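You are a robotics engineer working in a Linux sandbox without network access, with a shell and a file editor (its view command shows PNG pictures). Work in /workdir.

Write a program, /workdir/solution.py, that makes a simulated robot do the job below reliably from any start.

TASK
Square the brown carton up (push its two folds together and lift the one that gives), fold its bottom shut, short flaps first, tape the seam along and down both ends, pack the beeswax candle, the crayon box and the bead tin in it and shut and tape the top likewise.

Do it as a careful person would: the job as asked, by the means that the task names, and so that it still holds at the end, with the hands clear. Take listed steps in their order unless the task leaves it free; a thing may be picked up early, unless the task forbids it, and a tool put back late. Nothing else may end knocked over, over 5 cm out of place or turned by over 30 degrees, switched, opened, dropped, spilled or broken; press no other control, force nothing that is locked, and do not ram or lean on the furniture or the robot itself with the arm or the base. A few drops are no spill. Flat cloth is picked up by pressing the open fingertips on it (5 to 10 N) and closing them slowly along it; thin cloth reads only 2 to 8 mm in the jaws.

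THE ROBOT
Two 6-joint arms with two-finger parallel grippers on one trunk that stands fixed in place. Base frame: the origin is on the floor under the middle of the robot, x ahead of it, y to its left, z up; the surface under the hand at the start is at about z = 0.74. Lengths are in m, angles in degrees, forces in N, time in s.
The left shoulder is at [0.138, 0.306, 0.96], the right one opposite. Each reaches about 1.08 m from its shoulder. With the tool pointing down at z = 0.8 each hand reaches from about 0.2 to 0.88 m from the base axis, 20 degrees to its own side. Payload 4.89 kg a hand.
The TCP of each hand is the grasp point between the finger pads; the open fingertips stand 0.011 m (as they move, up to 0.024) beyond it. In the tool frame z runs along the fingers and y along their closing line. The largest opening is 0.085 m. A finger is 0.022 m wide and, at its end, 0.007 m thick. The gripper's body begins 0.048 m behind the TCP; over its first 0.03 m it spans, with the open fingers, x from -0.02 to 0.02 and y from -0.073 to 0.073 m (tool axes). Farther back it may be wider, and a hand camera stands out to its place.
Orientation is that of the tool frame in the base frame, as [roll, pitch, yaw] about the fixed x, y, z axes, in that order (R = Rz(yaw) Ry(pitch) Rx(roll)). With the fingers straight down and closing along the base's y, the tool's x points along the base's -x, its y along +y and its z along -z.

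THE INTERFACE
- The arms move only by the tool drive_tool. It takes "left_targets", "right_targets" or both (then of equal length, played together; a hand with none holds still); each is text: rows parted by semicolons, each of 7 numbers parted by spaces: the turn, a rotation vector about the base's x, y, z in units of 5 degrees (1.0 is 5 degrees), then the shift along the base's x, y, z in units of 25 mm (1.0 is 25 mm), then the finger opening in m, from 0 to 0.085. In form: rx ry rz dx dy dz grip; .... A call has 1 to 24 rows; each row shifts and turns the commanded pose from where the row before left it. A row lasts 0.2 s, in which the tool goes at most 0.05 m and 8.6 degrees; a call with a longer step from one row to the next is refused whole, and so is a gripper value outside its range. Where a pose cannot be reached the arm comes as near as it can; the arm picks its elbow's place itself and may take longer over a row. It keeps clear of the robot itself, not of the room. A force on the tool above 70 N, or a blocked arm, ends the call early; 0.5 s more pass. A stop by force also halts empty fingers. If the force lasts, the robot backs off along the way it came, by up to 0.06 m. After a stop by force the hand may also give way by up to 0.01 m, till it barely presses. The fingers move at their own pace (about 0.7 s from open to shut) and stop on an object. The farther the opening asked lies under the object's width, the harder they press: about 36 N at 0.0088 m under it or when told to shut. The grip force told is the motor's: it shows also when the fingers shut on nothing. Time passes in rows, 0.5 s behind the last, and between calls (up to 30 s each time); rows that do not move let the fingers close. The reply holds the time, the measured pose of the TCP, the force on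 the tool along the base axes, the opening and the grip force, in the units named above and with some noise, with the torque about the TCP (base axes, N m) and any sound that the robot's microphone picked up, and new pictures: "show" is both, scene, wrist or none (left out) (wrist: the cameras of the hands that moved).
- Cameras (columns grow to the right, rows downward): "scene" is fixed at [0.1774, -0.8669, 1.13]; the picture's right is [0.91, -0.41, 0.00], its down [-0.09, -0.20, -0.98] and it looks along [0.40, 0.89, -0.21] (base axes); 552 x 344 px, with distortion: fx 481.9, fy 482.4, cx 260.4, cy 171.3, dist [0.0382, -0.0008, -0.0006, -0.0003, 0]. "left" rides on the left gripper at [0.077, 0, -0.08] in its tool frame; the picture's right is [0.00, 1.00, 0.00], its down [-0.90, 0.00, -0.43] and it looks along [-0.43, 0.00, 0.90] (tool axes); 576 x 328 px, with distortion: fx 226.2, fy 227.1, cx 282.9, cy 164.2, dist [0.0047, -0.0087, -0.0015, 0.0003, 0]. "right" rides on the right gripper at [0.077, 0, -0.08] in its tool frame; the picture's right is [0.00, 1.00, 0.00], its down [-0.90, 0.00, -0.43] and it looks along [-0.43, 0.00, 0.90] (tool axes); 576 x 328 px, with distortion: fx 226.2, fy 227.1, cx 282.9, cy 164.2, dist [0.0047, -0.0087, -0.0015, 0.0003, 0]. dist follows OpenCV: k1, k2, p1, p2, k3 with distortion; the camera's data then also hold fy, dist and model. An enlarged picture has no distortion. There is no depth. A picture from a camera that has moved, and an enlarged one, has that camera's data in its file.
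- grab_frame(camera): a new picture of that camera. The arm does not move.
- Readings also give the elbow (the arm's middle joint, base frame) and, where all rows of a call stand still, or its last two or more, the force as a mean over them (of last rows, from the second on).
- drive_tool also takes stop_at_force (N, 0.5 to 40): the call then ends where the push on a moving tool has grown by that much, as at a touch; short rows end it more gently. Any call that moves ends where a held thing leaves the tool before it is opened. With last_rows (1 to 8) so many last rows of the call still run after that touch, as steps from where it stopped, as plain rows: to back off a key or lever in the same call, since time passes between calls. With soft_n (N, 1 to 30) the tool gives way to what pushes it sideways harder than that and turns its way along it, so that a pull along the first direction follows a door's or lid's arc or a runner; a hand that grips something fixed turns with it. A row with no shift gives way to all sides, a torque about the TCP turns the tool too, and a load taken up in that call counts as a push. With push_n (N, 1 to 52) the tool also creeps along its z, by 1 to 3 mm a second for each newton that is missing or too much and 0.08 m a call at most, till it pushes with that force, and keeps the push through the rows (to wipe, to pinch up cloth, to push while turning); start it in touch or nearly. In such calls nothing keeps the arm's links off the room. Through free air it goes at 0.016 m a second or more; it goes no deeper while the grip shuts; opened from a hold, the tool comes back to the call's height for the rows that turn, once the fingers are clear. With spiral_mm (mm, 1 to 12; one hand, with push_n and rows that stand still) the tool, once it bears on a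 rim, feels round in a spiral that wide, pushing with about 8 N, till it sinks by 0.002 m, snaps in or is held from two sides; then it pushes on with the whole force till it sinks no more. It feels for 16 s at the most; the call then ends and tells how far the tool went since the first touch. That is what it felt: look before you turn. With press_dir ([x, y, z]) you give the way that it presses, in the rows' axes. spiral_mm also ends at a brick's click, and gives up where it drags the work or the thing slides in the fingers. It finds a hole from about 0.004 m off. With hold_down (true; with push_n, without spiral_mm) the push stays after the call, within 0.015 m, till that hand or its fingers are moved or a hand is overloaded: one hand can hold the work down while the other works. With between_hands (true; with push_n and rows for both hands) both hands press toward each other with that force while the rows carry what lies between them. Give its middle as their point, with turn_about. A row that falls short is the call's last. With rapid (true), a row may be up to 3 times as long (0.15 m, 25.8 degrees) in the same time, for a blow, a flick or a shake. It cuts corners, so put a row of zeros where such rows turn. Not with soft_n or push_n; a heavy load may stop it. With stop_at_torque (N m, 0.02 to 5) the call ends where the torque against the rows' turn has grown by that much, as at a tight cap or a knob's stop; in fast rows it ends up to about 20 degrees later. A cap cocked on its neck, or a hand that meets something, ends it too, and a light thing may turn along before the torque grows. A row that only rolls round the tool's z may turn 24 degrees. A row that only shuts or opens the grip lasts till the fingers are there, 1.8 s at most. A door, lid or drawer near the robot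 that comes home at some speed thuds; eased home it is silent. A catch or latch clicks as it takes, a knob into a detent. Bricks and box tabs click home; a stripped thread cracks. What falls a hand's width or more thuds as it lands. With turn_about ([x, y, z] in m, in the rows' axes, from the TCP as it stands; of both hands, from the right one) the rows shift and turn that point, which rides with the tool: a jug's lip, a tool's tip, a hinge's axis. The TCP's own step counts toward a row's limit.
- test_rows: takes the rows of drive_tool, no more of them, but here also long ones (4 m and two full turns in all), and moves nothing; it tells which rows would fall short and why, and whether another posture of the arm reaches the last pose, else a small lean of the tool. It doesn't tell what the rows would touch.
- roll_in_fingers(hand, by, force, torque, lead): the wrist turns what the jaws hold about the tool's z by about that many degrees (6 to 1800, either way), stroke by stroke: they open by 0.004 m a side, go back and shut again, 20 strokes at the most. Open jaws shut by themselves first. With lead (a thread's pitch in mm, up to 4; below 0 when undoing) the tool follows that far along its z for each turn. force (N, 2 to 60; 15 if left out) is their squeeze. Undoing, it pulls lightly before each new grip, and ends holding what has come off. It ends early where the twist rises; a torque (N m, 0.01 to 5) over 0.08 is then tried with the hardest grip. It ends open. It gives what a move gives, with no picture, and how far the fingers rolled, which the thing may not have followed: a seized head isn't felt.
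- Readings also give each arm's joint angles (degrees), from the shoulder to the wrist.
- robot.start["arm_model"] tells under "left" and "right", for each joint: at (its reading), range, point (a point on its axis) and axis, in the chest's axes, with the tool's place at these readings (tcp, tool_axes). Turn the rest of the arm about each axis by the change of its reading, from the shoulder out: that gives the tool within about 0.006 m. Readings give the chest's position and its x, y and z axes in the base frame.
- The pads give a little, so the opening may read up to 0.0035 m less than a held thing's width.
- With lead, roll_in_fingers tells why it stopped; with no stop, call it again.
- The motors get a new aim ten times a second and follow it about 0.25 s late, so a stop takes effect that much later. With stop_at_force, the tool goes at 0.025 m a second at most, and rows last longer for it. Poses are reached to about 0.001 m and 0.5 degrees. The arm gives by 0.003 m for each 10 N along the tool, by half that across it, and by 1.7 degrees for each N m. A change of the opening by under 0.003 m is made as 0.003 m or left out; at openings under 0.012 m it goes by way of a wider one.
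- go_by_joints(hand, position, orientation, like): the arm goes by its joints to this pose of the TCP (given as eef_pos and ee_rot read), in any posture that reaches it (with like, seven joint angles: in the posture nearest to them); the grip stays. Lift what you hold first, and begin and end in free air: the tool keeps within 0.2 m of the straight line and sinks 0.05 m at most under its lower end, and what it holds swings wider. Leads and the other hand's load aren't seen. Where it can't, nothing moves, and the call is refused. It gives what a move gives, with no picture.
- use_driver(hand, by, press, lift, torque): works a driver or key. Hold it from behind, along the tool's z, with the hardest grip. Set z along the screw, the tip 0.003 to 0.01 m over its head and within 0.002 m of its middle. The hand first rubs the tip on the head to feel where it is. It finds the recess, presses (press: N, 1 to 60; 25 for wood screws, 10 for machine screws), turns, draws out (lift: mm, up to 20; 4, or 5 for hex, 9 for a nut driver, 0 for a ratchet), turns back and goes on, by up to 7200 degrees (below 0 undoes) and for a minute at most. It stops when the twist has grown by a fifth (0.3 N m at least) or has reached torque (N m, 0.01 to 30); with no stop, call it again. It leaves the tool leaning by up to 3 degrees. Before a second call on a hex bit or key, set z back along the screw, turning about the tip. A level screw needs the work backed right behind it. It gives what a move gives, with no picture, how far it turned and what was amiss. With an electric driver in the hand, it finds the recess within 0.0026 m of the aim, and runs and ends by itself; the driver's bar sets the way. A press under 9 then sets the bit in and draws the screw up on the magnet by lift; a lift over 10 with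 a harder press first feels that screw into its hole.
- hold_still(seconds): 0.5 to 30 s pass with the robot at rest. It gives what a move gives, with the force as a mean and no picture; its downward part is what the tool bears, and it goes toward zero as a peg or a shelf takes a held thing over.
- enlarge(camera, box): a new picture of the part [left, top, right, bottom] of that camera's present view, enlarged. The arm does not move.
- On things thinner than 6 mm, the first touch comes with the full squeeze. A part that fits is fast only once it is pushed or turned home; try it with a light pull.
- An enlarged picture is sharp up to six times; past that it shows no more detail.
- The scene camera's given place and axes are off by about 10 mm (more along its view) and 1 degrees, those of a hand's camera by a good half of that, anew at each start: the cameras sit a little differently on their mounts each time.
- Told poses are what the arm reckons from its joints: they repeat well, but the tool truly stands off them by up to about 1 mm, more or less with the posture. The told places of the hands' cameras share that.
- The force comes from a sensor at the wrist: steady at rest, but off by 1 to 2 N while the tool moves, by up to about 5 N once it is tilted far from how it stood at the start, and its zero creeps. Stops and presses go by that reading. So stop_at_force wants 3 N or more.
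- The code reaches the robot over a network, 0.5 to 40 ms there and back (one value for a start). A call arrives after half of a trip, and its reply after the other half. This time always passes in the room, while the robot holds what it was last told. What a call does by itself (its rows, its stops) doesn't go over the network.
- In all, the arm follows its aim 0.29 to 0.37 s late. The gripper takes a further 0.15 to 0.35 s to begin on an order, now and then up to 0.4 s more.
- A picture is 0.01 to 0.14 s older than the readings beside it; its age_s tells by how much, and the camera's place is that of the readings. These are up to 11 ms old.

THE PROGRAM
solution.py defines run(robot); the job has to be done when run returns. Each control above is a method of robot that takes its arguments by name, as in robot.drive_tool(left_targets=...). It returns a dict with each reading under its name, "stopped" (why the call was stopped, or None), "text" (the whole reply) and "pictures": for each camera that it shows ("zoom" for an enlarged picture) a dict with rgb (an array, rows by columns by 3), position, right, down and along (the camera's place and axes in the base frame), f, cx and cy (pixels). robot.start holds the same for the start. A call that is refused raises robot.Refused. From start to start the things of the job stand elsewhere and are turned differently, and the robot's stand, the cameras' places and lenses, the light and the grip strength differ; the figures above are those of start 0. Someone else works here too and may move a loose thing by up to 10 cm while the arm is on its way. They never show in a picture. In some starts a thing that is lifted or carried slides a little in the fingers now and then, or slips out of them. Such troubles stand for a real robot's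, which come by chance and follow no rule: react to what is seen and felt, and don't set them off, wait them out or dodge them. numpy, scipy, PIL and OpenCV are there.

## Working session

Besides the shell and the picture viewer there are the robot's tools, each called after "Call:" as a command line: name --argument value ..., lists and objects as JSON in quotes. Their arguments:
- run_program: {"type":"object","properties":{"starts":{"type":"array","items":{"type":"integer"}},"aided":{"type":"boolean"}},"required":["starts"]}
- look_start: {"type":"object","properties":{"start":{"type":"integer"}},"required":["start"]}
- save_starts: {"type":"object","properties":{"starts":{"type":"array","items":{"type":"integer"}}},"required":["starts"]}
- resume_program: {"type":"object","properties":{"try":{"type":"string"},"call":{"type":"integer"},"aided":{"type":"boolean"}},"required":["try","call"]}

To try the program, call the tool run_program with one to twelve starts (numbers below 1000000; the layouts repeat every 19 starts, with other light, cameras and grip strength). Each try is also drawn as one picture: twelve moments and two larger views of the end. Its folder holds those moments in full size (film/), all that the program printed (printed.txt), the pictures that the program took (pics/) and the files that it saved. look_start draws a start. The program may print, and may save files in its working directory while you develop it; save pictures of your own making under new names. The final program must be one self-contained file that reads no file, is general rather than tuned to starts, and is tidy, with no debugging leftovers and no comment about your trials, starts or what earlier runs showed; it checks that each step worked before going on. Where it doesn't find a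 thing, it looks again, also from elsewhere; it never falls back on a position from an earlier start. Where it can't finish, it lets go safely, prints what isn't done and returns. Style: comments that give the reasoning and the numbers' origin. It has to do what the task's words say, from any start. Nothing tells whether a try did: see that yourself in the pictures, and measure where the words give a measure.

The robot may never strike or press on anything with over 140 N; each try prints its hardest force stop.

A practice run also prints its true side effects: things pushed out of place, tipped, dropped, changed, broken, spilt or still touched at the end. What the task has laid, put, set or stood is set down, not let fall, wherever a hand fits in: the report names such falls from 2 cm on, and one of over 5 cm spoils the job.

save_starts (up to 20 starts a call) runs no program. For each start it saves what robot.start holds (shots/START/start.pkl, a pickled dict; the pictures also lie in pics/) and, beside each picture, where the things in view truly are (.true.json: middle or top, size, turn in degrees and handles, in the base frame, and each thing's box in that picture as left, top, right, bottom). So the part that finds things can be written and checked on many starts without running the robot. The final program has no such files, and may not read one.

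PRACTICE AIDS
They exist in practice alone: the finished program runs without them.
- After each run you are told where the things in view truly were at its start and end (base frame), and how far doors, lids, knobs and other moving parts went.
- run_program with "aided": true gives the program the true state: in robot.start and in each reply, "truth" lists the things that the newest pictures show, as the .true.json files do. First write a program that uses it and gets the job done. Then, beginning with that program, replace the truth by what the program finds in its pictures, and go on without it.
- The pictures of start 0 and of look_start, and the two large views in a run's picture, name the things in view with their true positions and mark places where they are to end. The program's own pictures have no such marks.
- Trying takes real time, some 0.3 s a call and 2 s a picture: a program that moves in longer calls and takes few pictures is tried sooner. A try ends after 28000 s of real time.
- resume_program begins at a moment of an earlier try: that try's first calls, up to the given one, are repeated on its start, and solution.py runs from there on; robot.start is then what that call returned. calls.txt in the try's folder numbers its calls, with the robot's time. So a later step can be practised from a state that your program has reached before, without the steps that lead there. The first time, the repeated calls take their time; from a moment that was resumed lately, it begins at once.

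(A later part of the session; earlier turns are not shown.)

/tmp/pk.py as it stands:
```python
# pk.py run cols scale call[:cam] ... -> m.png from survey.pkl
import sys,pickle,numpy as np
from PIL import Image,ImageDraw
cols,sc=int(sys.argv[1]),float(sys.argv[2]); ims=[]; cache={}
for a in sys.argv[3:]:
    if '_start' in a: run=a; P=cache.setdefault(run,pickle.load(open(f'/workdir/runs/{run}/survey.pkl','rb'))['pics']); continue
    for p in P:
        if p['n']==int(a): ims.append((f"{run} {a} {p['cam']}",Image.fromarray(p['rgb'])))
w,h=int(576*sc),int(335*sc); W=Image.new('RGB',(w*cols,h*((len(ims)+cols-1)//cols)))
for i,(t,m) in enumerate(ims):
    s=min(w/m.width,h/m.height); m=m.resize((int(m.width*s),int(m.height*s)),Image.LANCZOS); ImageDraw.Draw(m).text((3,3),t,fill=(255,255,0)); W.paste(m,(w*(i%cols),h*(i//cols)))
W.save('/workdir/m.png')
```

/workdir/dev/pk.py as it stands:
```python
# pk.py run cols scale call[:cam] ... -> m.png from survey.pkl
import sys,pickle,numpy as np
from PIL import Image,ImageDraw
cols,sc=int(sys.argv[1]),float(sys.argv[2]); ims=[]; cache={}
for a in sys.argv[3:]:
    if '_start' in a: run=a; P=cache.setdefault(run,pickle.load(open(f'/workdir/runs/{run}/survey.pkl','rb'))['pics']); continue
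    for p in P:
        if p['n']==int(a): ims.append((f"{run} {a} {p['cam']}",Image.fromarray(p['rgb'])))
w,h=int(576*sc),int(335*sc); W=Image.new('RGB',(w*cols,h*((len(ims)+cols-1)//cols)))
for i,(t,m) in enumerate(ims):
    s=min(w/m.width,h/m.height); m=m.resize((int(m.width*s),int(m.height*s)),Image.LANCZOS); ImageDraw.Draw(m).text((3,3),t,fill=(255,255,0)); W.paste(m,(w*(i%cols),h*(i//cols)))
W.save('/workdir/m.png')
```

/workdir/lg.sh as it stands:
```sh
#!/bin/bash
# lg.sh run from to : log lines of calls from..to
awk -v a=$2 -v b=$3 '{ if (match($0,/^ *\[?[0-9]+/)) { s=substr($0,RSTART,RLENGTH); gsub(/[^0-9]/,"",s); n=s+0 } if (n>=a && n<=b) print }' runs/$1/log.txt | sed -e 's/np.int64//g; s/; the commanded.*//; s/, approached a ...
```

```bash
cd /workdir
grep -E 'unmoved|MISHAP' runs/065_start76/log.txt | tail -8 | cut -c1-130; echo; ./lg.sh 065_start103 128 137 150; echo; grep -hE -A0 '\] hold|true hold' runs/065*/log.txt | cut -c1-60 | tr '\n' ' ' | sed 's/\[[0-9]* t=[0-9]*\]/\n/g; s/  */ /g' | cut -c1-90; cat src/c_vision.py
```

```text
[222 t=397] unmoved top open [0.001, -0.0013, -0.1804] 0.5453
[245 t=441] unmoved top open [-0.0003, -0.0015, -0.157] 0.5202
[268 t=479] unmoved top open [0.0208, -0.0089, -0.0882] 0.5275
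[268 t=479] MISHAP pack the bead tin the carton is not where it was seen
[294 t=524] unmoved top open [0.0219, -0.0109, -0.1384] 0.5837
[294 t=524] MISHAP pack the bead tin the carton is not where it was seen
[320 t=568] unmoved top open [0.0199, -0.0094, -0.0613] 0.6441
  File "solution.py", line 1448, in check_unmoved

[130 t=234] gripped tape gun 0.022
[132 t=238] carton bottom folded [0.6617, -0.3351, -0.0832, -0.2539, 44.6852, 46.8271, 86.925, 86.9965] 0.8136
      true: backB=42 backT=2 backW=91 frontB=47 frontT=1 leftB=87 leftW=89 rightB=87 rightT=0 rightW=89 c=[0.661, -0.258, 0.866] yaw=-180.0 tilt=90
[132 t=238] STEP gun
[133 t=240] skim [0.02, 0.0, 0.0, 0.0, 0.0, 0.0, 0.0, 0.0, 0.0, 0.0, 0.0, 0.0, 0.0] [0.8, 1.6, 1.4, 1.5, 1.6, 1.5, 1.3, 1.0, 1.1, 1.3, 1.8, 2.8, 2.7]
[136 t=246] unmoved bottom folded [0.0002, 0.002, 0.397] 0.7004
[136 t=246] hold [-0.0533, -0.0019, 41.6458] 0.6071
    137 left hand out of reach: row 2 (row 2: the arm would meet the other arm; short by 0.007 m and 3.0 degrees)
[137 t=248] MISHAP tape the bottom the left hand does not reach its goal


 hold [-0.0533, -0.0019, 41.6458] 0.6071 -- 
 hold [-0.0534, 0.0034, 39.2343] 0.4538 -- 
 hold [-0.0511, -0.0001, 42.5446] 0.7264 -- true hold [-0.0510 -0.0023 42.6] [0.918, -0.12
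 hold [-0.0508, -0.0002, 42.149] 0.7327 -- true hold [-0.0867 0.0023 36.3] [0.921, -0.129,
 hold [-0.0504, -0.0013, 41.9222] 0.7171 -- true hold [-0.0501 -0.0022 42.0] [0.924, -0.12
 hold [-0.0529, -0.0012, 44.022] 0.8174 -- true hold [-0.0545 -0.0011 43.1] [0.824, 0.097,
 hold [-0.0585, -0.0032, 43.067] 0.7703 -- true hold [-0.0619 -0.0011 43.0] [0.806, 0.138,
 hold [-0.057, -0.0036, 43.8364] 0.7676 -- true hold [-0.0582 -0.0004 42.7] [0.813, 0.133,
 hold [-0.0541, -0.0043, 43.5835] 0.8315 -- true hold [-0.0530 -0.0015 43.2] [0.85, 0.037,
 hold [-0.0562, -0.0031, 43.5533] 0.7741 -- true hold [-0.0538 -0.0011 43.1] [0.837, 0.085
 hold [-0.0564, -0.0007, 41.0815] 0.7846 -- 
 hold [-0.0694, -0.0001, 41.2791] 0.7587 -- true hold [-0.0651 -0.0009 41.8] [0.819, 0.07,
 hold [-0.0541, 0.0004, 41.331] 0.7411 -- true hold [-0.0520 -0.0022 42.6] [0.759, 0.152, 
 hold [-0.0541, 0.0002, 41.3972] 0.7532 -- true hold [-0.0521 -0.0017 42.3] [0.734, 0.156,
 hold [-0.0554, -0.0013, 41.1172] 0.8795 -- true hold [-0.0548 -0.0024 41.2] [0.855, 0.05,
 hold [-0.0557, -0.0007, 41.3978] 0.9699 -- true hold [-0.0544 -0.0024 42.1] [0.861, 0.056
 hold [-0.0546, -0.0031, 43.5385] 0.8273 -- 
 hold [-0.0555, 0.0004, 42.0715] 0.8466 -- true hold [-0.0528 -0.0021 42.6] [0.796, 0.036,
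 hold [-0.0546, -0.0028, 43.2125] 0.9275 -- true hold [-0.0526 -0.0013 43.0] [0.792, 0.041
 hold [-0.0539, -0.0003, 40.811] 0.9331 -- true hold [-0.0522 -0.0021 41.2] [0.792, 0.04, 
 hold [-0.0602, 0.0215, 39.8422] 0.7169 -- 
 hold [-0.0559, -0.0026, 42.2763] 0.7978 -- true hold [-0.0530 -0.0013 41.9] [0.83, 0.079,

# ---------------------------------------------------------------- pictures

class Camera:
    """A hand camera: its white balance, and how far it sits from its told place (shift, then turn, in its own axes)."""
    SPREAD = [0.008, 0.008, 0.015, 0.012, 0.012, 0.012]     # that error as the robot's description gives it, m and rad

    def __init__(self, picture):
        self.error = np.zeros(6)
        # The table fills much of the first picture; its red and blue are 0.82 and 0.87 of its green.
        rgb = cv2.GaussianBlur(picture['rgb'].astype(np.float32), (0, 0), 1) + 8
        red, green, blue = rgb.transpose(2, 0, 1)
        table = (green > 1.1 * red) & (green > blue) & (green > 60)
        self.gains = np.ones(3, np.float32)
        if table.mean() > 0.03:
            self.gains[::2] = 0.82 / np.median((red / green)[table]), 0.87 / np.median((blue / green)[table])


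class View:
    """One picture, freed of distortion and colour cast, with its colours sorted into classes."""

    def __init__(self, picture, camera):
        self.camera = camera
        self.told = np.array(picture['position']), np.column_stack([picture[k] for k in ('right', 'down', 'along')])
        self.lens = np.array([[picture['f'], 0, picture['cx']],
                              [0, picture.get('fy', picture['f']), picture['cy']], [0, 0, 1]])
        rgb = picture['rgb'].astype(np.float32)
        free = np.ones(rgb.shape[:2], np.float32)
        if picture.get('dist') is not None:
            rgb, free = (cv2.undistort(m, self.lens, np.array(picture['dist'], float)) for m in (rgb, free))
        self.rgb = rgb * camera.gains
        # The camera's own fingers come into the picture from below, no farther than 6 degrees
        # under its axis; there, whatever is near to black is taken for them.
        soft = cv2.GaussianBlur(self.rgb, (0, 0), 0.8)
        self.light = np.percentile(soft[..., 1], 75)
        below = np.arange(len(rgb))[:, None] > picture['cy'] + 0.09 * picture['f']
        grey = np.ptp(soft, axis=2) < 0.15 * self.light
        own = below & grey & (soft.max(axis=2) < 0.42 * self.light)
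        own = cv2.morphologyEx(np.uint8(own), cv2.MORPH_OPEN, np.ones((5, 5), np.uint8))
        self.free = (cv2.dilate(own, np.ones((17, 17), np.uint8)) == 0) & (free > 0.99)
        # Classes by the logarithms of red and blue over green, which shade leaves nearly as they are.
        r, g, b = np.log(soft + 8).transpose(2, 0, 1)
        u, v, bright = r - g, b - g, soft[..., 1] / self.light
        self.colour = {
            'green': ramp(-u, 0.05, 0.14) * ramp(-v, -0.03, 0.05),
            'tan': ramp(u, 0.05, 0.15) * ramp(-v, 0.1, 0.2) * ramp(-u, -0.7, -0.55),
            'blue': ramp(v - u, 0.2, 0.35) * ramp(-u, 0.04, 0.1) * ramp(v, 0.05, 0.15),
            'purple': ramp(v, 0.1, 0.2) * ramp(u, 0.03, 0.1) * ramp(v - u, -0.03, 0.03),
            'yellow': ramp(u, 0.03, 0.1) * np.maximum(ramp(-v - 1.6 * u, 0.05, 0.3) * ramp(bright, 0.45, 0.7),
                                                      ramp(-v - 1.6 * u, 0.65, 0.95)),      # in the light, or in the shade
            'white': ramp(-np.hypot(u - 0.04, v + 0.04), -0.22, -0.15) * ramp(bright, 0.45, 0.65),
        }

    def pose(self):
        (place, axes), error = self.told, self.camera.error
        return place + axes @ error[:3], axes @ Rotation.from_rotvec(error[3:]).as_matrix()

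    def project(self, points):
        place, axes = self.pose()
        seen = (np.asarray(points) - place) @ axes @ self.lens.T
        return seen[..., :2] / np.maximum(seen[..., 2:], 0.005)

    def read(self, layer, pixels):
        """A layer's values at these pixels (rows by columns by 2), zero outside the picture."""
        pixels = np.clip(pixels, -9, 9999).astype(np.float32)
        return cv2.remap(layer.astype(np.float32), pixels, None, cv2.INTER_LINEAR)


STEP = 0.005    # cell size of the plans in which things are sought


def plan(views, height, middle, half, colours):
    """The colours that the views show on a level plane: 1 there, -1 not there, 0 unseen."""
    offsets = np.arange(-half, half + STEP / 2, STEP)
    x, y = np.meshgrid(middle[0] + offsets, middle[1] + offsets)
    cells = np.dstack([x, y, np.full_like(x, TABLE + height)])
    total, layers = 1e-3, dict.fromkeys(colours, 0)
    for view in views:
        pixels = view.project(cells)
        weight = view.read(view.free, pixels) * (0.4 / np.linalg.norm(cells - view.pose()[0], axis=2)) ** 4
        total = total + weight
        for name in layers:
            layers[name] = layers[name] + weight * (2 * view.read(view.colour[name], pixels) - 1)
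    return cells, {name: np.float32(layer / total) for name, layer in layers.items()}


def search(views, thing, middle, radius, headings):
    """The pose at which the plan looks most like the thing's patches of colour, and how well (0 to 1)."""
    cells, layers = plan(views, thing.top, middle, radius + thing.reach, {p[0] for p in thing.patches})
    n = int(thing.reach / STEP)
    x, y = np.meshgrid(*[np.arange(-n, n + 1) * STEP] * 2)
    within = np.linalg.norm(cells[..., :2] - middle[:2], axis=2) <= radius
    best = -np.inf, None
    for angle in headings:
        u, v = cos(angle) * x + sin(angle) * y, cos(angle) * y - sin(angle) * x
        score = 0
        for colour, weight, shape in thing.patches:
            mask = np.float32(shape(u, v))
            score = score + weight * cv2.filter2D(layers[colour], -1, mask / mask.sum())
        score = np.where(within, score, -1)
        at = np.unravel_index(score.argmax(), score.shape)
        if score[at] > best[0]:
            best = score[at], np.array([*cells[at][:2], angle])
    return best[1], best[0]


def outline(view, solids):
    """Points on the outline that convex solids make in a view, as (corner, corner, share, solid)."""
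    corners = [view.project(s) for s in solids]
    hulls = [cv2.convexHull(np.float32(c), returnPoints=False)[:, 0] for c in corners]
    first = np.cumsum([0] + [len(s) for s in solids])
    rows = []
    for k, hull in enumerate(hulls):
        for a, b in zip(hull, np.roll(hull, -1)):
            n = int(np.clip(np.linalg.norm(corners[k][a] - corners[k][b]) / 4, 1, 100))
            rows += [(first[k] + a, first[k] + b, (i + 0.5) / n, k) for i in range(n)]
    a, b, share, solid = np.array(rows).T
    a, b, solid, share = a.astype(int), b.astype(int), solid.astype(int), share[:, None]
    points = np.concatenate(solids)
    pixels, along = view.project(points[a] * (1 - share) + points[b] * share), np.concatenate(corners)
    along = along[b] - along[a]
    outward = along[:, ::-1] * [1, -1] / np.maximum(np.linalg.norm(along, axis=1, keepdims=True), 1e-9)
    covered = np.zeros(view.free.shape, np.uint8)
    for c, hull in zip(corners, hulls):
        cv2.fillConvexPoly(covered, np.int32(np.clip(c[hull], -1e5, 1e5) * 16), 1, shift=4)
    keep = view.read(covered, (pixels + 2.5 * outward)[None])[0] < 0.5
    for side in (-3, 3):
        keep &= view.read(view.free, (pixels + side * outward)[None])[0] > 0.99
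    return a[keep], b[keep], share[keep], solid[keep], pixels[keep], outward[keep]


def sweep(views, model, numbers, radius):
    """The numbers with that place and heading at which a model's outline best parts tan from other colours."""
    solids, middle = [s for s, _ in model(numbers)], np.array([*numbers[:2], 0])
    offsets = np.arange(-radius, radius + 0.005, 0.01)
    moves = box(offsets, offsets, range(-30, 31, 6))
    turns = Rotation.from_euler('z', moves[:, 2:], degrees=True).as_matrix()
    points, score = np.concatenate(solids) - middle, -np.linalg.norm(moves * [1, 1, 0.002], axis=1)
    for view in views:
        a, b, share, _, _, outward = (column[::3] for column in outline(view, solids))
        if len(a):
            edge = points[a] * (1 - share) + points[b] * share
            pixels = view.project(np.einsum('fij,nj->fni', turns, edge) + (middle + moves * [1, 1, 0])[:, None])
            inside, outside = (view.read(view.colour['tan'], pixels + side * outward) for side in (-6, 6))
            score = score + ((inside - outside) * view.read(view.free, pixels + 6 * outward)).sum(axis=1)
    return np.r_[numbers[:3] + moves[score.argmax()], numbers[3:]]


def fit(views, model, start, spread, reaches=(10, 6, 3, 2)):
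    """Move a model till its outline lies on the edges in the views.

    model(numbers) gives convex solids, each with the mix of red, green and blue that is higher
    inside it than around it. spread tells how far each number may well be off at the start.
    Returns the numbers and the share of the outline that is confirmed.
    """
    numbers, spread = np.array(start, float), np.array(spread, float)
    mixes = [tuple(mix) for _, mix in model(numbers)]
    layers = [{mix: cv2.GaussianBlur(v.rgb @ np.float32(mix), (0, 0), 0.8) / v.light for mix in set(mixes)}
              for v in views]
    for reach in reaches:
        solids, edges = [s for s, _ in model(numbers)], []
        steps = np.arange(-reach - 1, reach + 1.01, 0.25)
        for view, layer in zip(views, layers):
            a, b, share, solid, pixels, outward = outline(view, solids)
            if not len(a):
                continue
            across = pixels[:, None] + steps[:, None] * outward[:, None]
            values = {mix: view.read(layer[mix], across) for mix in layer}
            values = np.array([values[mixes[k]][i] for i, k in enumerate(solid)])
            fall = (values[:, :-8] - values[:, 8:]) * (view.read(view.free, across)[:, 4:-4] > 0.99)
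            peak = (fall * np.exp(-0.5 * (steps[4:-4] / reach) ** 2)).argmax(axis=1)
            near = np.abs(np.arange(fall.shape[1]) - peak[:, None]) <= 6
            strength = fall[np.arange(len(peak)), peak]
            mass = np.maximum(fall - 0.7 * strength[:, None], 0) * near + 1e-9
            offset = (mass * steps[4:-4]).sum(axis=1) / mass.sum(axis=1)
            edges.append((view, a, b, share, pixels + offset[:, None] * outward, outward, ramp(strength, 0.03, 0.1)))
        if not edges:
            return numbers, 0.0

        def gaps(trial):
            points = np.concatenate([s for s, _ in model(trial)])
            return np.concatenate([((view.project(points[a] * (1 - share) + points[b] * share) - found)
                                    * outward).sum(axis=1) for view, a, b, share, found, outward, _ in edges])

        weight = np.concatenate([e[-1] for e in edges])
        for _ in range(4):
            gap = gaps(numbers)
            slopes = np.column_stack([(gaps(numbers + 0.01 * d) - gap) / 0.01 for d in np.diag(spread)])
            trust = weight / (1 + (gap / (0.3 * reach)) ** 2)
            normal = slopes.T @ (trust[:, None] * slopes) + np.eye(len(spread))
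            numbers -= spread * np.linalg.solve(normal, slopes.T @ (trust * gap) + (numbers - start) / spread)
    return numbers, np.mean(weight * (np.abs(gaps(numbers)) < 1.5))


def tape_contrast(view, frame, point, normal):
    """How much more orange than the card beside it each half of the 0.048 wide tape is at a point; 0 if it is hidden."""
    points = placed(frame, point + np.outer((-0.016, -0.011, 0.011, 0.016, -0.037, -0.032, 0.032, 0.037), Y))
    pixels = view.project(points)[None]
    if view.read(view.free, pixels).min() < 0.99 or unit(view.pose()[0] - points[0]) @ turn(Z, frame[2]) @ normal < 0.3:
        return np.zeros(2)
    orange = np.log(view.read(cv2.GaussianBlur(view.rgb, (0, 0), 1), pixels)[0] + 8) @ [1, 0, -1]
    on_tape, beside = orange.reshape(2, 2, 2).mean(axis=2)
    return on_tape - beside
```

```bash
cd /workdir; python dev/pk.py 3 0.8 065_start76 245 268 065_start92 76 119 065_start77 368 065_start79 150 190 195 065_start82 90; grep -hE -B3 'lay better 1' runs/065_start7[79]/log.txt runs/065_start82/log.txt runs/065_start103/log.txt | grep recog | cut -c1-200 | sed -E 's/(\.[0-9]{2})[0-9]+/\1/g'
```

```text
[368 t=673] recognise tape gun [[[0.48, -0.10, -16.83], 0.93], [[0.29, -0.04, 164.20], 0.98], [[0.32, -0.05, 155.69], 0.63]]
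[380 t=692] recognise tape gun [[[0.48, -0.10, -16.78], 0.92], [[0.29, -0.04, 164.31], 0.98], [[0.32, -0.06, 161.23], 0.67]]
[406 t=749] recognise tape gun [[[0.48, -0.10, -16.96], 0.94], [[0.30, -0.04, 164.06], 0.97], [[0.32, -0.06, 161.06], 0.67]]
[150 t=286] recognise tape gun [[[0.50, -0.10, -46.09], 0.92], [[0.37, 0.03, 135.02], 0.98], [[0.38, 0.00, 129.99], 0.66]]
[190 t=350] recognise tape gun [[[0.11, 0.19, 163.86], 0.45], [[0.35, 0.18, 120.26], 0.83], [[0.28, 0.23, 68.94], 0.70]]
[90 t=165] recognise tape gun [[[0.59, 0.05, -151.95], 0.95], [[0.57, 0.08, -151.35], 0.95], [[0.57, 0.08, 87.43], 0.53]]
[182 t=330] recognise tape gun [[[0.61, -0.50, -83.17], 0.98], [[0.59, -0.31, 97.01], 0.98], [[0.57, -0.33, 101.55], 0.72]]
[207 t=372] recognise tape gun [[[0.23, -0.48, 12.0], 0.0], [[0.40, -0.66, 134.20], 0.89], [[0.40, -0.65, 118.48], 0.07]]
```

View /workdir/m.png

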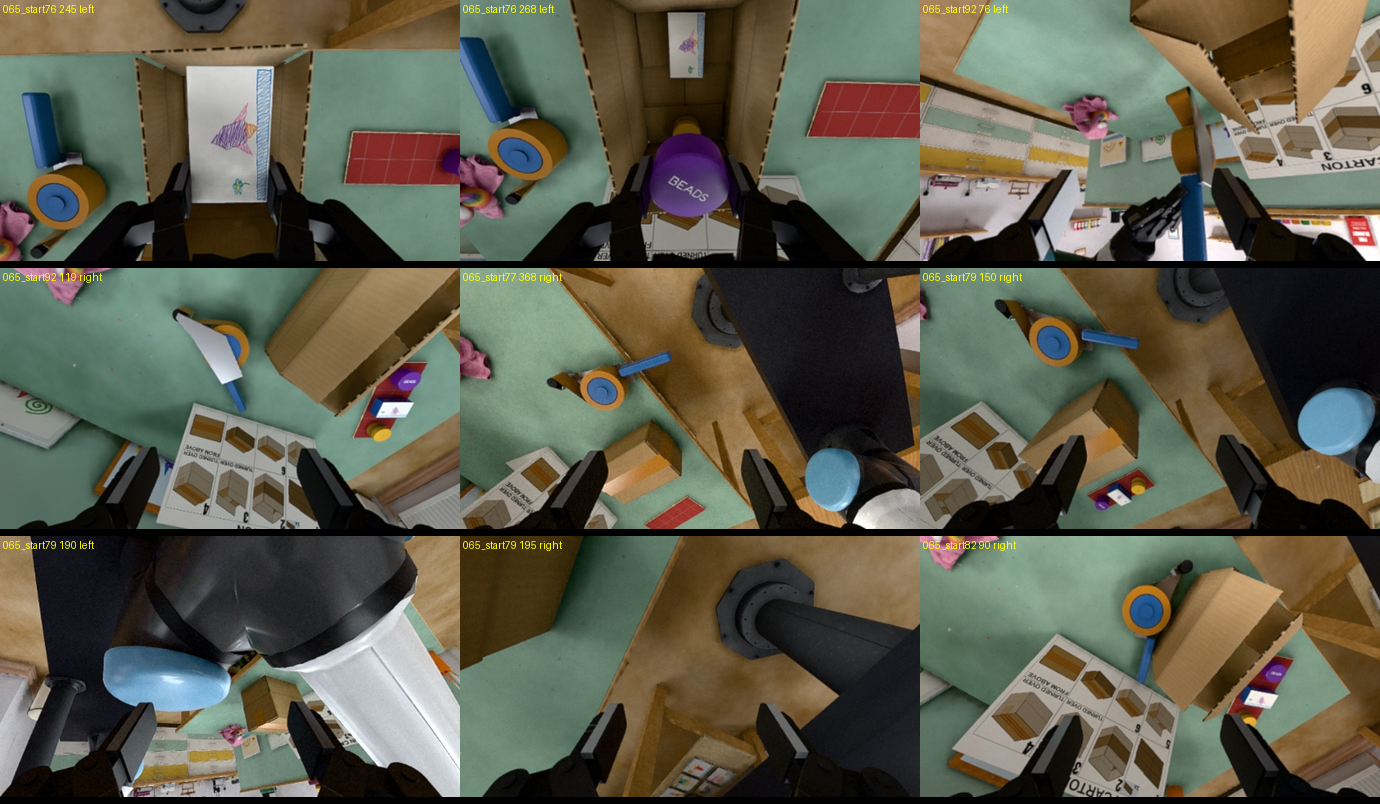

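```bash
cd /workdir; ls; wc -l src/*; cat mk.sh res.sh
```

```text
__pycache__
dev
dr.sh
gam.py
lg.sh
m.png
m2.png
m_right.png
m_scene.png
mk.sh
mont.py
pics
res.sh
runs
shots
sm.sh
solution.py
src
start0
summ.py
tp.sh
   92 src/a_geom.py
  185 src/b_arm.py
  203 src/c_vision.py
  134 src/d_things.py
  117 src/e_look.py
  112 src/f_room.py
  160 src/g_poses.py
  128 src/h_strokes.py
  751 src/i_job.py
 1882 total
#!/bin/bash
cd /workdir; cat src/*.py "$@" > solution.py; python -m py_compile solution.py
#!/bin/bash
# res.sh try call [statefile|-] experiment.py : builds solution.py for a resume
cd /workdir
python - "$@" > dev/_state.py <<'PY'
import sys,pickle,zlib,base64,glob,os
t,n,f=sys.argv[1:4]
if f=='-':
    c=[(int(p.split('_')[-1][:-4]),p) for p in glob.glob(f'runs/{t}/state_*.pkz')]; c=[x for x in c if x[0]<=int(n)]
    f=max(c)[1] if c else f'runs/{t}/survey.pkl'
if f.endswith('pkz'): b=open(f,'rb').read()
else:
    d=pickle.load(open(f,'rb')); b=zlib.compress(pickle.dumps({k:d[k] for k in('job','room','cams')}))
print(f'FIRST={n}\nSTATE="{base64.b64encode(b).decode()}"'); print('state from',f,file=sys.stderr)
PY
./mk.sh dev/hook.py dev/_state.py "${@:4}"
```

```bash
cd /workdir; cat src/a_geom.py src/b_arm.py
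```

```text
import contextlib
import itertools
import re
from functools import partial

import cv2
import numpy as np
from scipy.spatial.transform import Rotation

X, Y, Z = np.eye(3)
TABLE = 0.74            # height of the work surface, from the robot's description
HANDS = ('left', 'right')
OTHER = {'left': 'right', 'right': 'left'}


class Failed(Exception):
    """A step that could not be finished."""


class OutOfReach(Failed):
    """A hand that has fallen short of its goal."""


class Slipped(Failed):
    """A thing that has left the fingers."""


def unit(v):
    v = np.asarray(v, float)
    return v / np.linalg.norm(v)


def cos(deg):
    return np.cos(np.radians(deg))


def sin(deg):
    return np.sin(np.radians(deg))


def wrap(deg):
    return (deg + 180) % 360 - 180


def heading(v):
    return np.degrees(np.arctan2(v[1], v[0]))


def level(deg):
    """The level unit vector with this heading."""
    return np.array([cos(deg), sin(deg), 0.0])


def turn(axis, deg):
    return Rotation.from_rotvec(unit(axis) * np.radians(deg)).as_matrix()


def ramp(x, low, high):
    return np.clip((x - low) / (high - low), 0, 1)


def tool(z, x):
    """Tool orientation with the fingers along z and the camera's side towards x."""
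    z = unit(z)
    x = unit(x - z * (x @ z))
    return np.column_stack([x, np.cross(z, x), z])


def leaning(towards, deg):
    """Fingers down, their tips swung by deg to a level direction; the camera is on the other side."""
    return tool(sin(deg) * towards - cos(deg) * Z, -towards)


def placed(pose, points):
    """Points of a thing that stands at pose = (x, y, heading), in the base frame."""
    c, s = cos(pose[2]), sin(pose[2])
    return np.asarray(points) @ np.array([[c, s, 0], [-s, c, 0], [0, 0, 1]]) + [pose[0], pose[1], TABLE]


def all_placed(poses, points):
    """The same for many poses at once."""
    turns = Rotation.from_euler('z', poses[:, 2:], degrees=True).as_matrix()
    return np.einsum('fij,nj->fni', turns, points) + (poses * [1, 1, 0] + TABLE * Z)[:, None]


def box(xs, ys, zs):
    return np.array(list(itertools.product(xs, ys, zs)), float)


def drum(x, y, radius, zs):
    return np.array([[x + radius * cos(a), y + radius * sin(a), z] for a in range(0, 360, 10) for z in zs])


# ---------------------------------------------------------------- the arms
# Link lengths, offsets and joint ranges are those of robot.start['arm_model'].

SIDE = {'left': 1, 'right': -1}
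BASE = {hand: np.array([0.06, 0.42 * side, 0.96]) for hand, side in SIDE.items()}


def tip(opening):
    """How far the fingertips stand beyond the TCP; they swing forward as they shut."""
    return np.interp(opening, (0, 0.03, 0.05, 0.07, 0.085), (0.024, 0.0235, 0.021, 0.016, 0.011))


def posture(hand, p, R):
    """The arm at a tool pose, or at a stack of them.

    Returns how many degrees it keeps from its joints' ends, from full stretch and from a straight
    wrist (below 0: out of reach), the last joint's angle, and ten points along the arm from the wrist back.
    """
    def dot(a, b):
        return (a * b).sum(axis=-1)

    def flat_unit(angle):
        return np.stack([np.cos(angle), np.sin(angle), 0 * angle], axis=-1)

    side, x, z = -SIDE[hand], R[..., 0], R[..., 2]
    wrist = p - 0.242 * z
    w = wrist - BASE[hand]
    radius = np.hypot(w[..., 0], w[..., 1])
    pan = np.arctan2(w[..., 1], w[..., 0]) - side * np.arcsin(0.134 / np.maximum(radius, 0.134))
    out, across = flat_unit(pan), flat_unit(pan + np.pi / 2)
    link = np.cross(z, across) + 1e-9
    link /= np.linalg.norm(link, axis=-1, keepdims=True)
    r, h = dot(w - 0.1 * link, out), (w - 0.1 * link)[..., 2]
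    bend = (r * r + h * h - 0.425 ** 2 - 0.392 ** 2) / (2 * 0.425 * 0.392)
    elbow = np.arccos(np.clip(bend, -1, 1))
    shoulder = np.arctan2(r, h) - np.arctan2(0.392 * np.sin(elbow), 0.425 + 0.392 * np.cos(elbow))
    pitch = (np.degrees(shoulder + elbow - np.arctan2(-link[..., 2], dot(link, out))) + 76) % 360 - 76
    swing = np.degrees(np.arccos(np.clip(side * dot(z, across), -1, 1)))
    roll = np.degrees(np.arctan2(dot(np.cross(x, link), z), -dot(link, x)))
    elbow = np.degrees(elbow) - 100 * np.maximum(bend - 1, 0)
    spare = np.min([elbow - 10, 2 * (158 - elbow), 400 * (radius - 0.17), pitch + 60, 267 - pitch,
                    swing - 5, 175 - swing, 172 - np.abs(roll)], axis=0)
    offset, upper = side * 0.134 * across, 0.425 * (np.sin(shoulder)[..., None] * out + np.cos(shoulder)[..., None] * Z)
    forearm_end = wrist - 0.1 * link - offset
    balls = [wrist, wrist - 0.1 * link] + [forearm_end + (BASE[hand] + upper - forearm_end) * k for k in (0, 0.3, 0.6)]
    balls += [BASE[hand] + offset + upper * k for k in (1, 0.66, 0.33, 0)] + [BASE[hand] + 0 * upper]
    return spare, roll, np.stack(balls, axis=-2)


def slack(hand, p, R):
    return posture(hand, p, R)[0]


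def between(a, b, share):
    rotation = Rotation.from_matrix(b[1] @ a[1].T).as_rotvec()
    return a[0] + (b[0] - a[0]) * share, Rotation.from_rotvec(rotation * share).as_matrix() @ a[1]


def apart(a, b):
    """Distance and angle between two poses."""
    return np.linalg.norm(b[0] - a[0]), np.degrees(Rotation.from_matrix(b[1] @ a[1].T).magnitude())


def even_way(hand, a, b):
    """Rows on the straight way from a to b along which the last joint turns evenly, not through its end."""
    first, last = (posture(hand, *pose[:2])[1] for pose in (a, b))
    axis = np.cross(a[1][:, 2], b[1][:, 2])
    swing = np.degrees(np.arctan2(np.linalg.norm(axis), a[1][:, 2] @ b[1][:, 2]))
    way = [a]
    for share in np.arange(1, 13) / 12:
        p, R = a[0] + (b[0] - a[0]) * share, turn(axis + 1e-12, swing * share) @ a[1]
        way.append((p, R @ turn(Z, first + (last - first) * share - posture(hand, p, R)[1])))
    steps = np.cumsum([0] + [max(d / 0.045, angle / 8, 1e-6) for d, angle in map(apart, way, way[1:])])
    marks = np.interp(np.linspace(0, steps[-1], int(steps[-1] * 1.05) + 2)[1:-1], steps, range(13))
    return [(*between(way[int(m)], way[int(m) + 1], m % 1), b[2]) for m in marks] + [b]


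class Arms:
    """Moves the hands through goals (position, orientation, opening) given in the base frame."""

    def __init__(self, robot):
        self.robot, self.reading = robot, robot.start
        self.aim = {hand: (*self.pose(hand), 0.085) for hand in HANDS}
        self.loads = {}         # for a hand that carries something: that thing, and the pose that puts it back
        self.rips = 0           # how often tape has been heard to come off the roll

    def pose(self, hand):
        return (np.array(self.reading[hand + '_eef_pos']),
                Rotation.from_euler('xyz', self.reading[hand + '_ee_rot'], degrees=True).as_matrix())

    def force(self, hand):
        return np.array(self.reading[hand + '_ft_force'])

    def width(self, hand):
        return self.reading[hand + '_gripper_width']

    def holds(self, hand):
        return self.width(hand) > self.aim[hand][2] + 0.002

    def take_pose(self, hand):
        self.aim[hand] = (*self.pose(hand), self.aim[hand][2])

    def move(self, speed=0.045, spin=8.0, rest=0, **named):
        """Take the named hands through their goals in step, at most speed (m) and spin (degrees) a row.

        Other named arguments go to drive_tool. Returns True if the move ended at a touch. The robot also
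        stops when a hand leaves a thing that it merely pressed; then the move is taken up again.
        """
        goals = {hand: named.pop(hand) for hand in HANDS if hand in named}
        goals = {hand: g if isinstance(g, list) else [g] for hand, g in goals.items()}
        count = max(map(len, goals.values()))
        left = [{hand: g[min(k, len(g) - 1)] for hand, g in goals.items()} for k in range(count)]
        left += left[-1:] * rest
        while left:
            rows, now = [], {hand: self.aim[hand] for hand in goals}
            for k, goal in enumerate(left):
                steps = max(max(d / speed, angle / spin) for d, angle in (apart(now[h], goal[h]) for h in goals))
                steps = max(1, int(np.ceil(steps - 1e-6)))
                rows += [(k + (i == steps), {h: (*between(now[h], goal[h], i / steps), goal[h][2]) for h in goals})
                         for i in range(1, steps + 1)]
                now = goal
            rows = rows[:24]
            stopped = self.drive([row for _, row in rows], named)
            if stopped and self.loads:
                self.reading = self.robot.hold_still(seconds=0.5)       # empty fingers shut meanwhile
            for hand, (thing, _) in self.loads.items():
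                if not self.holds(hand):
                    raise Slipped(f'the {thing.name} has slipped out of the fingers')
            if not stopped:
                left = left[rows[-1][0]:]
            elif 'as much as was asked' in stopped:
                return True
            elif 'left the tool' not in stopped:
                raise Failed(stopped)
            else:
                row = re.search(r'row (\d+)', stopped)
                left = left[min(rows[int(row[1]) - 1 if row else -1][0], len(left) - 1):]

    def drive(self, rows, options):
        texts = {}
        for hand in rows[0]:
            lines = []
            for row in rows:
                (p0, R0, _), (p, R, opening) = self.aim[hand], row[hand]
                step = np.r_[np.degrees(Rotation.from_matrix(R @ R0.T).as_rotvec()) / 5, (p - p0) / 0.025, opening]
                lines.append(' '.join(f'{v:.5f}' for v in step))
                self.aim[hand] = row[hand]
            texts[hand + '_targets'] = '; '.join(lines)
        self.reading = self.robot.drive_tool(**texts, **options)
        self.rips += len(re.findall(r'\brip\b', self.reading['text']))
        if self.reading['stopped']:         # a stop sets both hands' aims to where they are
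            for hand in HANDS:
                self.take_pose(hand)
            return self.reading['stopped']
        short = [hand for hand in rows[0] if hand + ' hand out of reach' in self.reading['text'] and self.off_aim(hand)]
        for hand in short:
            self.take_pose(hand)
        if short:
            raise OutOfReach(f'the {short[0]} hand does not reach its goal')

    def off_aim(self, hand):
        distance, angle = apart(self.pose(hand), self.aim[hand])
        return distance > 0.004 or angle > 1.5

    def travel(self, **goals):
        """Take the hands through free air, where they may have to turn far.

        An arm that gives way to the other one falls short, and goes on from there.
        """
        for attempts_left in (2, 1, 0):
            try:
                return self.move(**{hand: even_way(hand, self.aim[hand], goals[hand]) for hand in goals})
            except OutOfReach:
                if not attempts_left:
                    raise

    def set_opening(self, hand, opening):
        self.move(**{hand: (*self.aim[hand][:2], opening)}, rest=1)

    def rise(self, hand, height, speed=0.03):
        """Go straight up to this height over the table, or as far up as the arm reaches."""
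        p, R, opening = self.aim[hand]
        by = max(np.linspace(max(TABLE + height - p[2], 0), 0, 12), key=lambda h: min(slack(hand, p + h * Z, R), 4))
        self.move(speed, **{hand: (p + by * Z, R, opening)})
```

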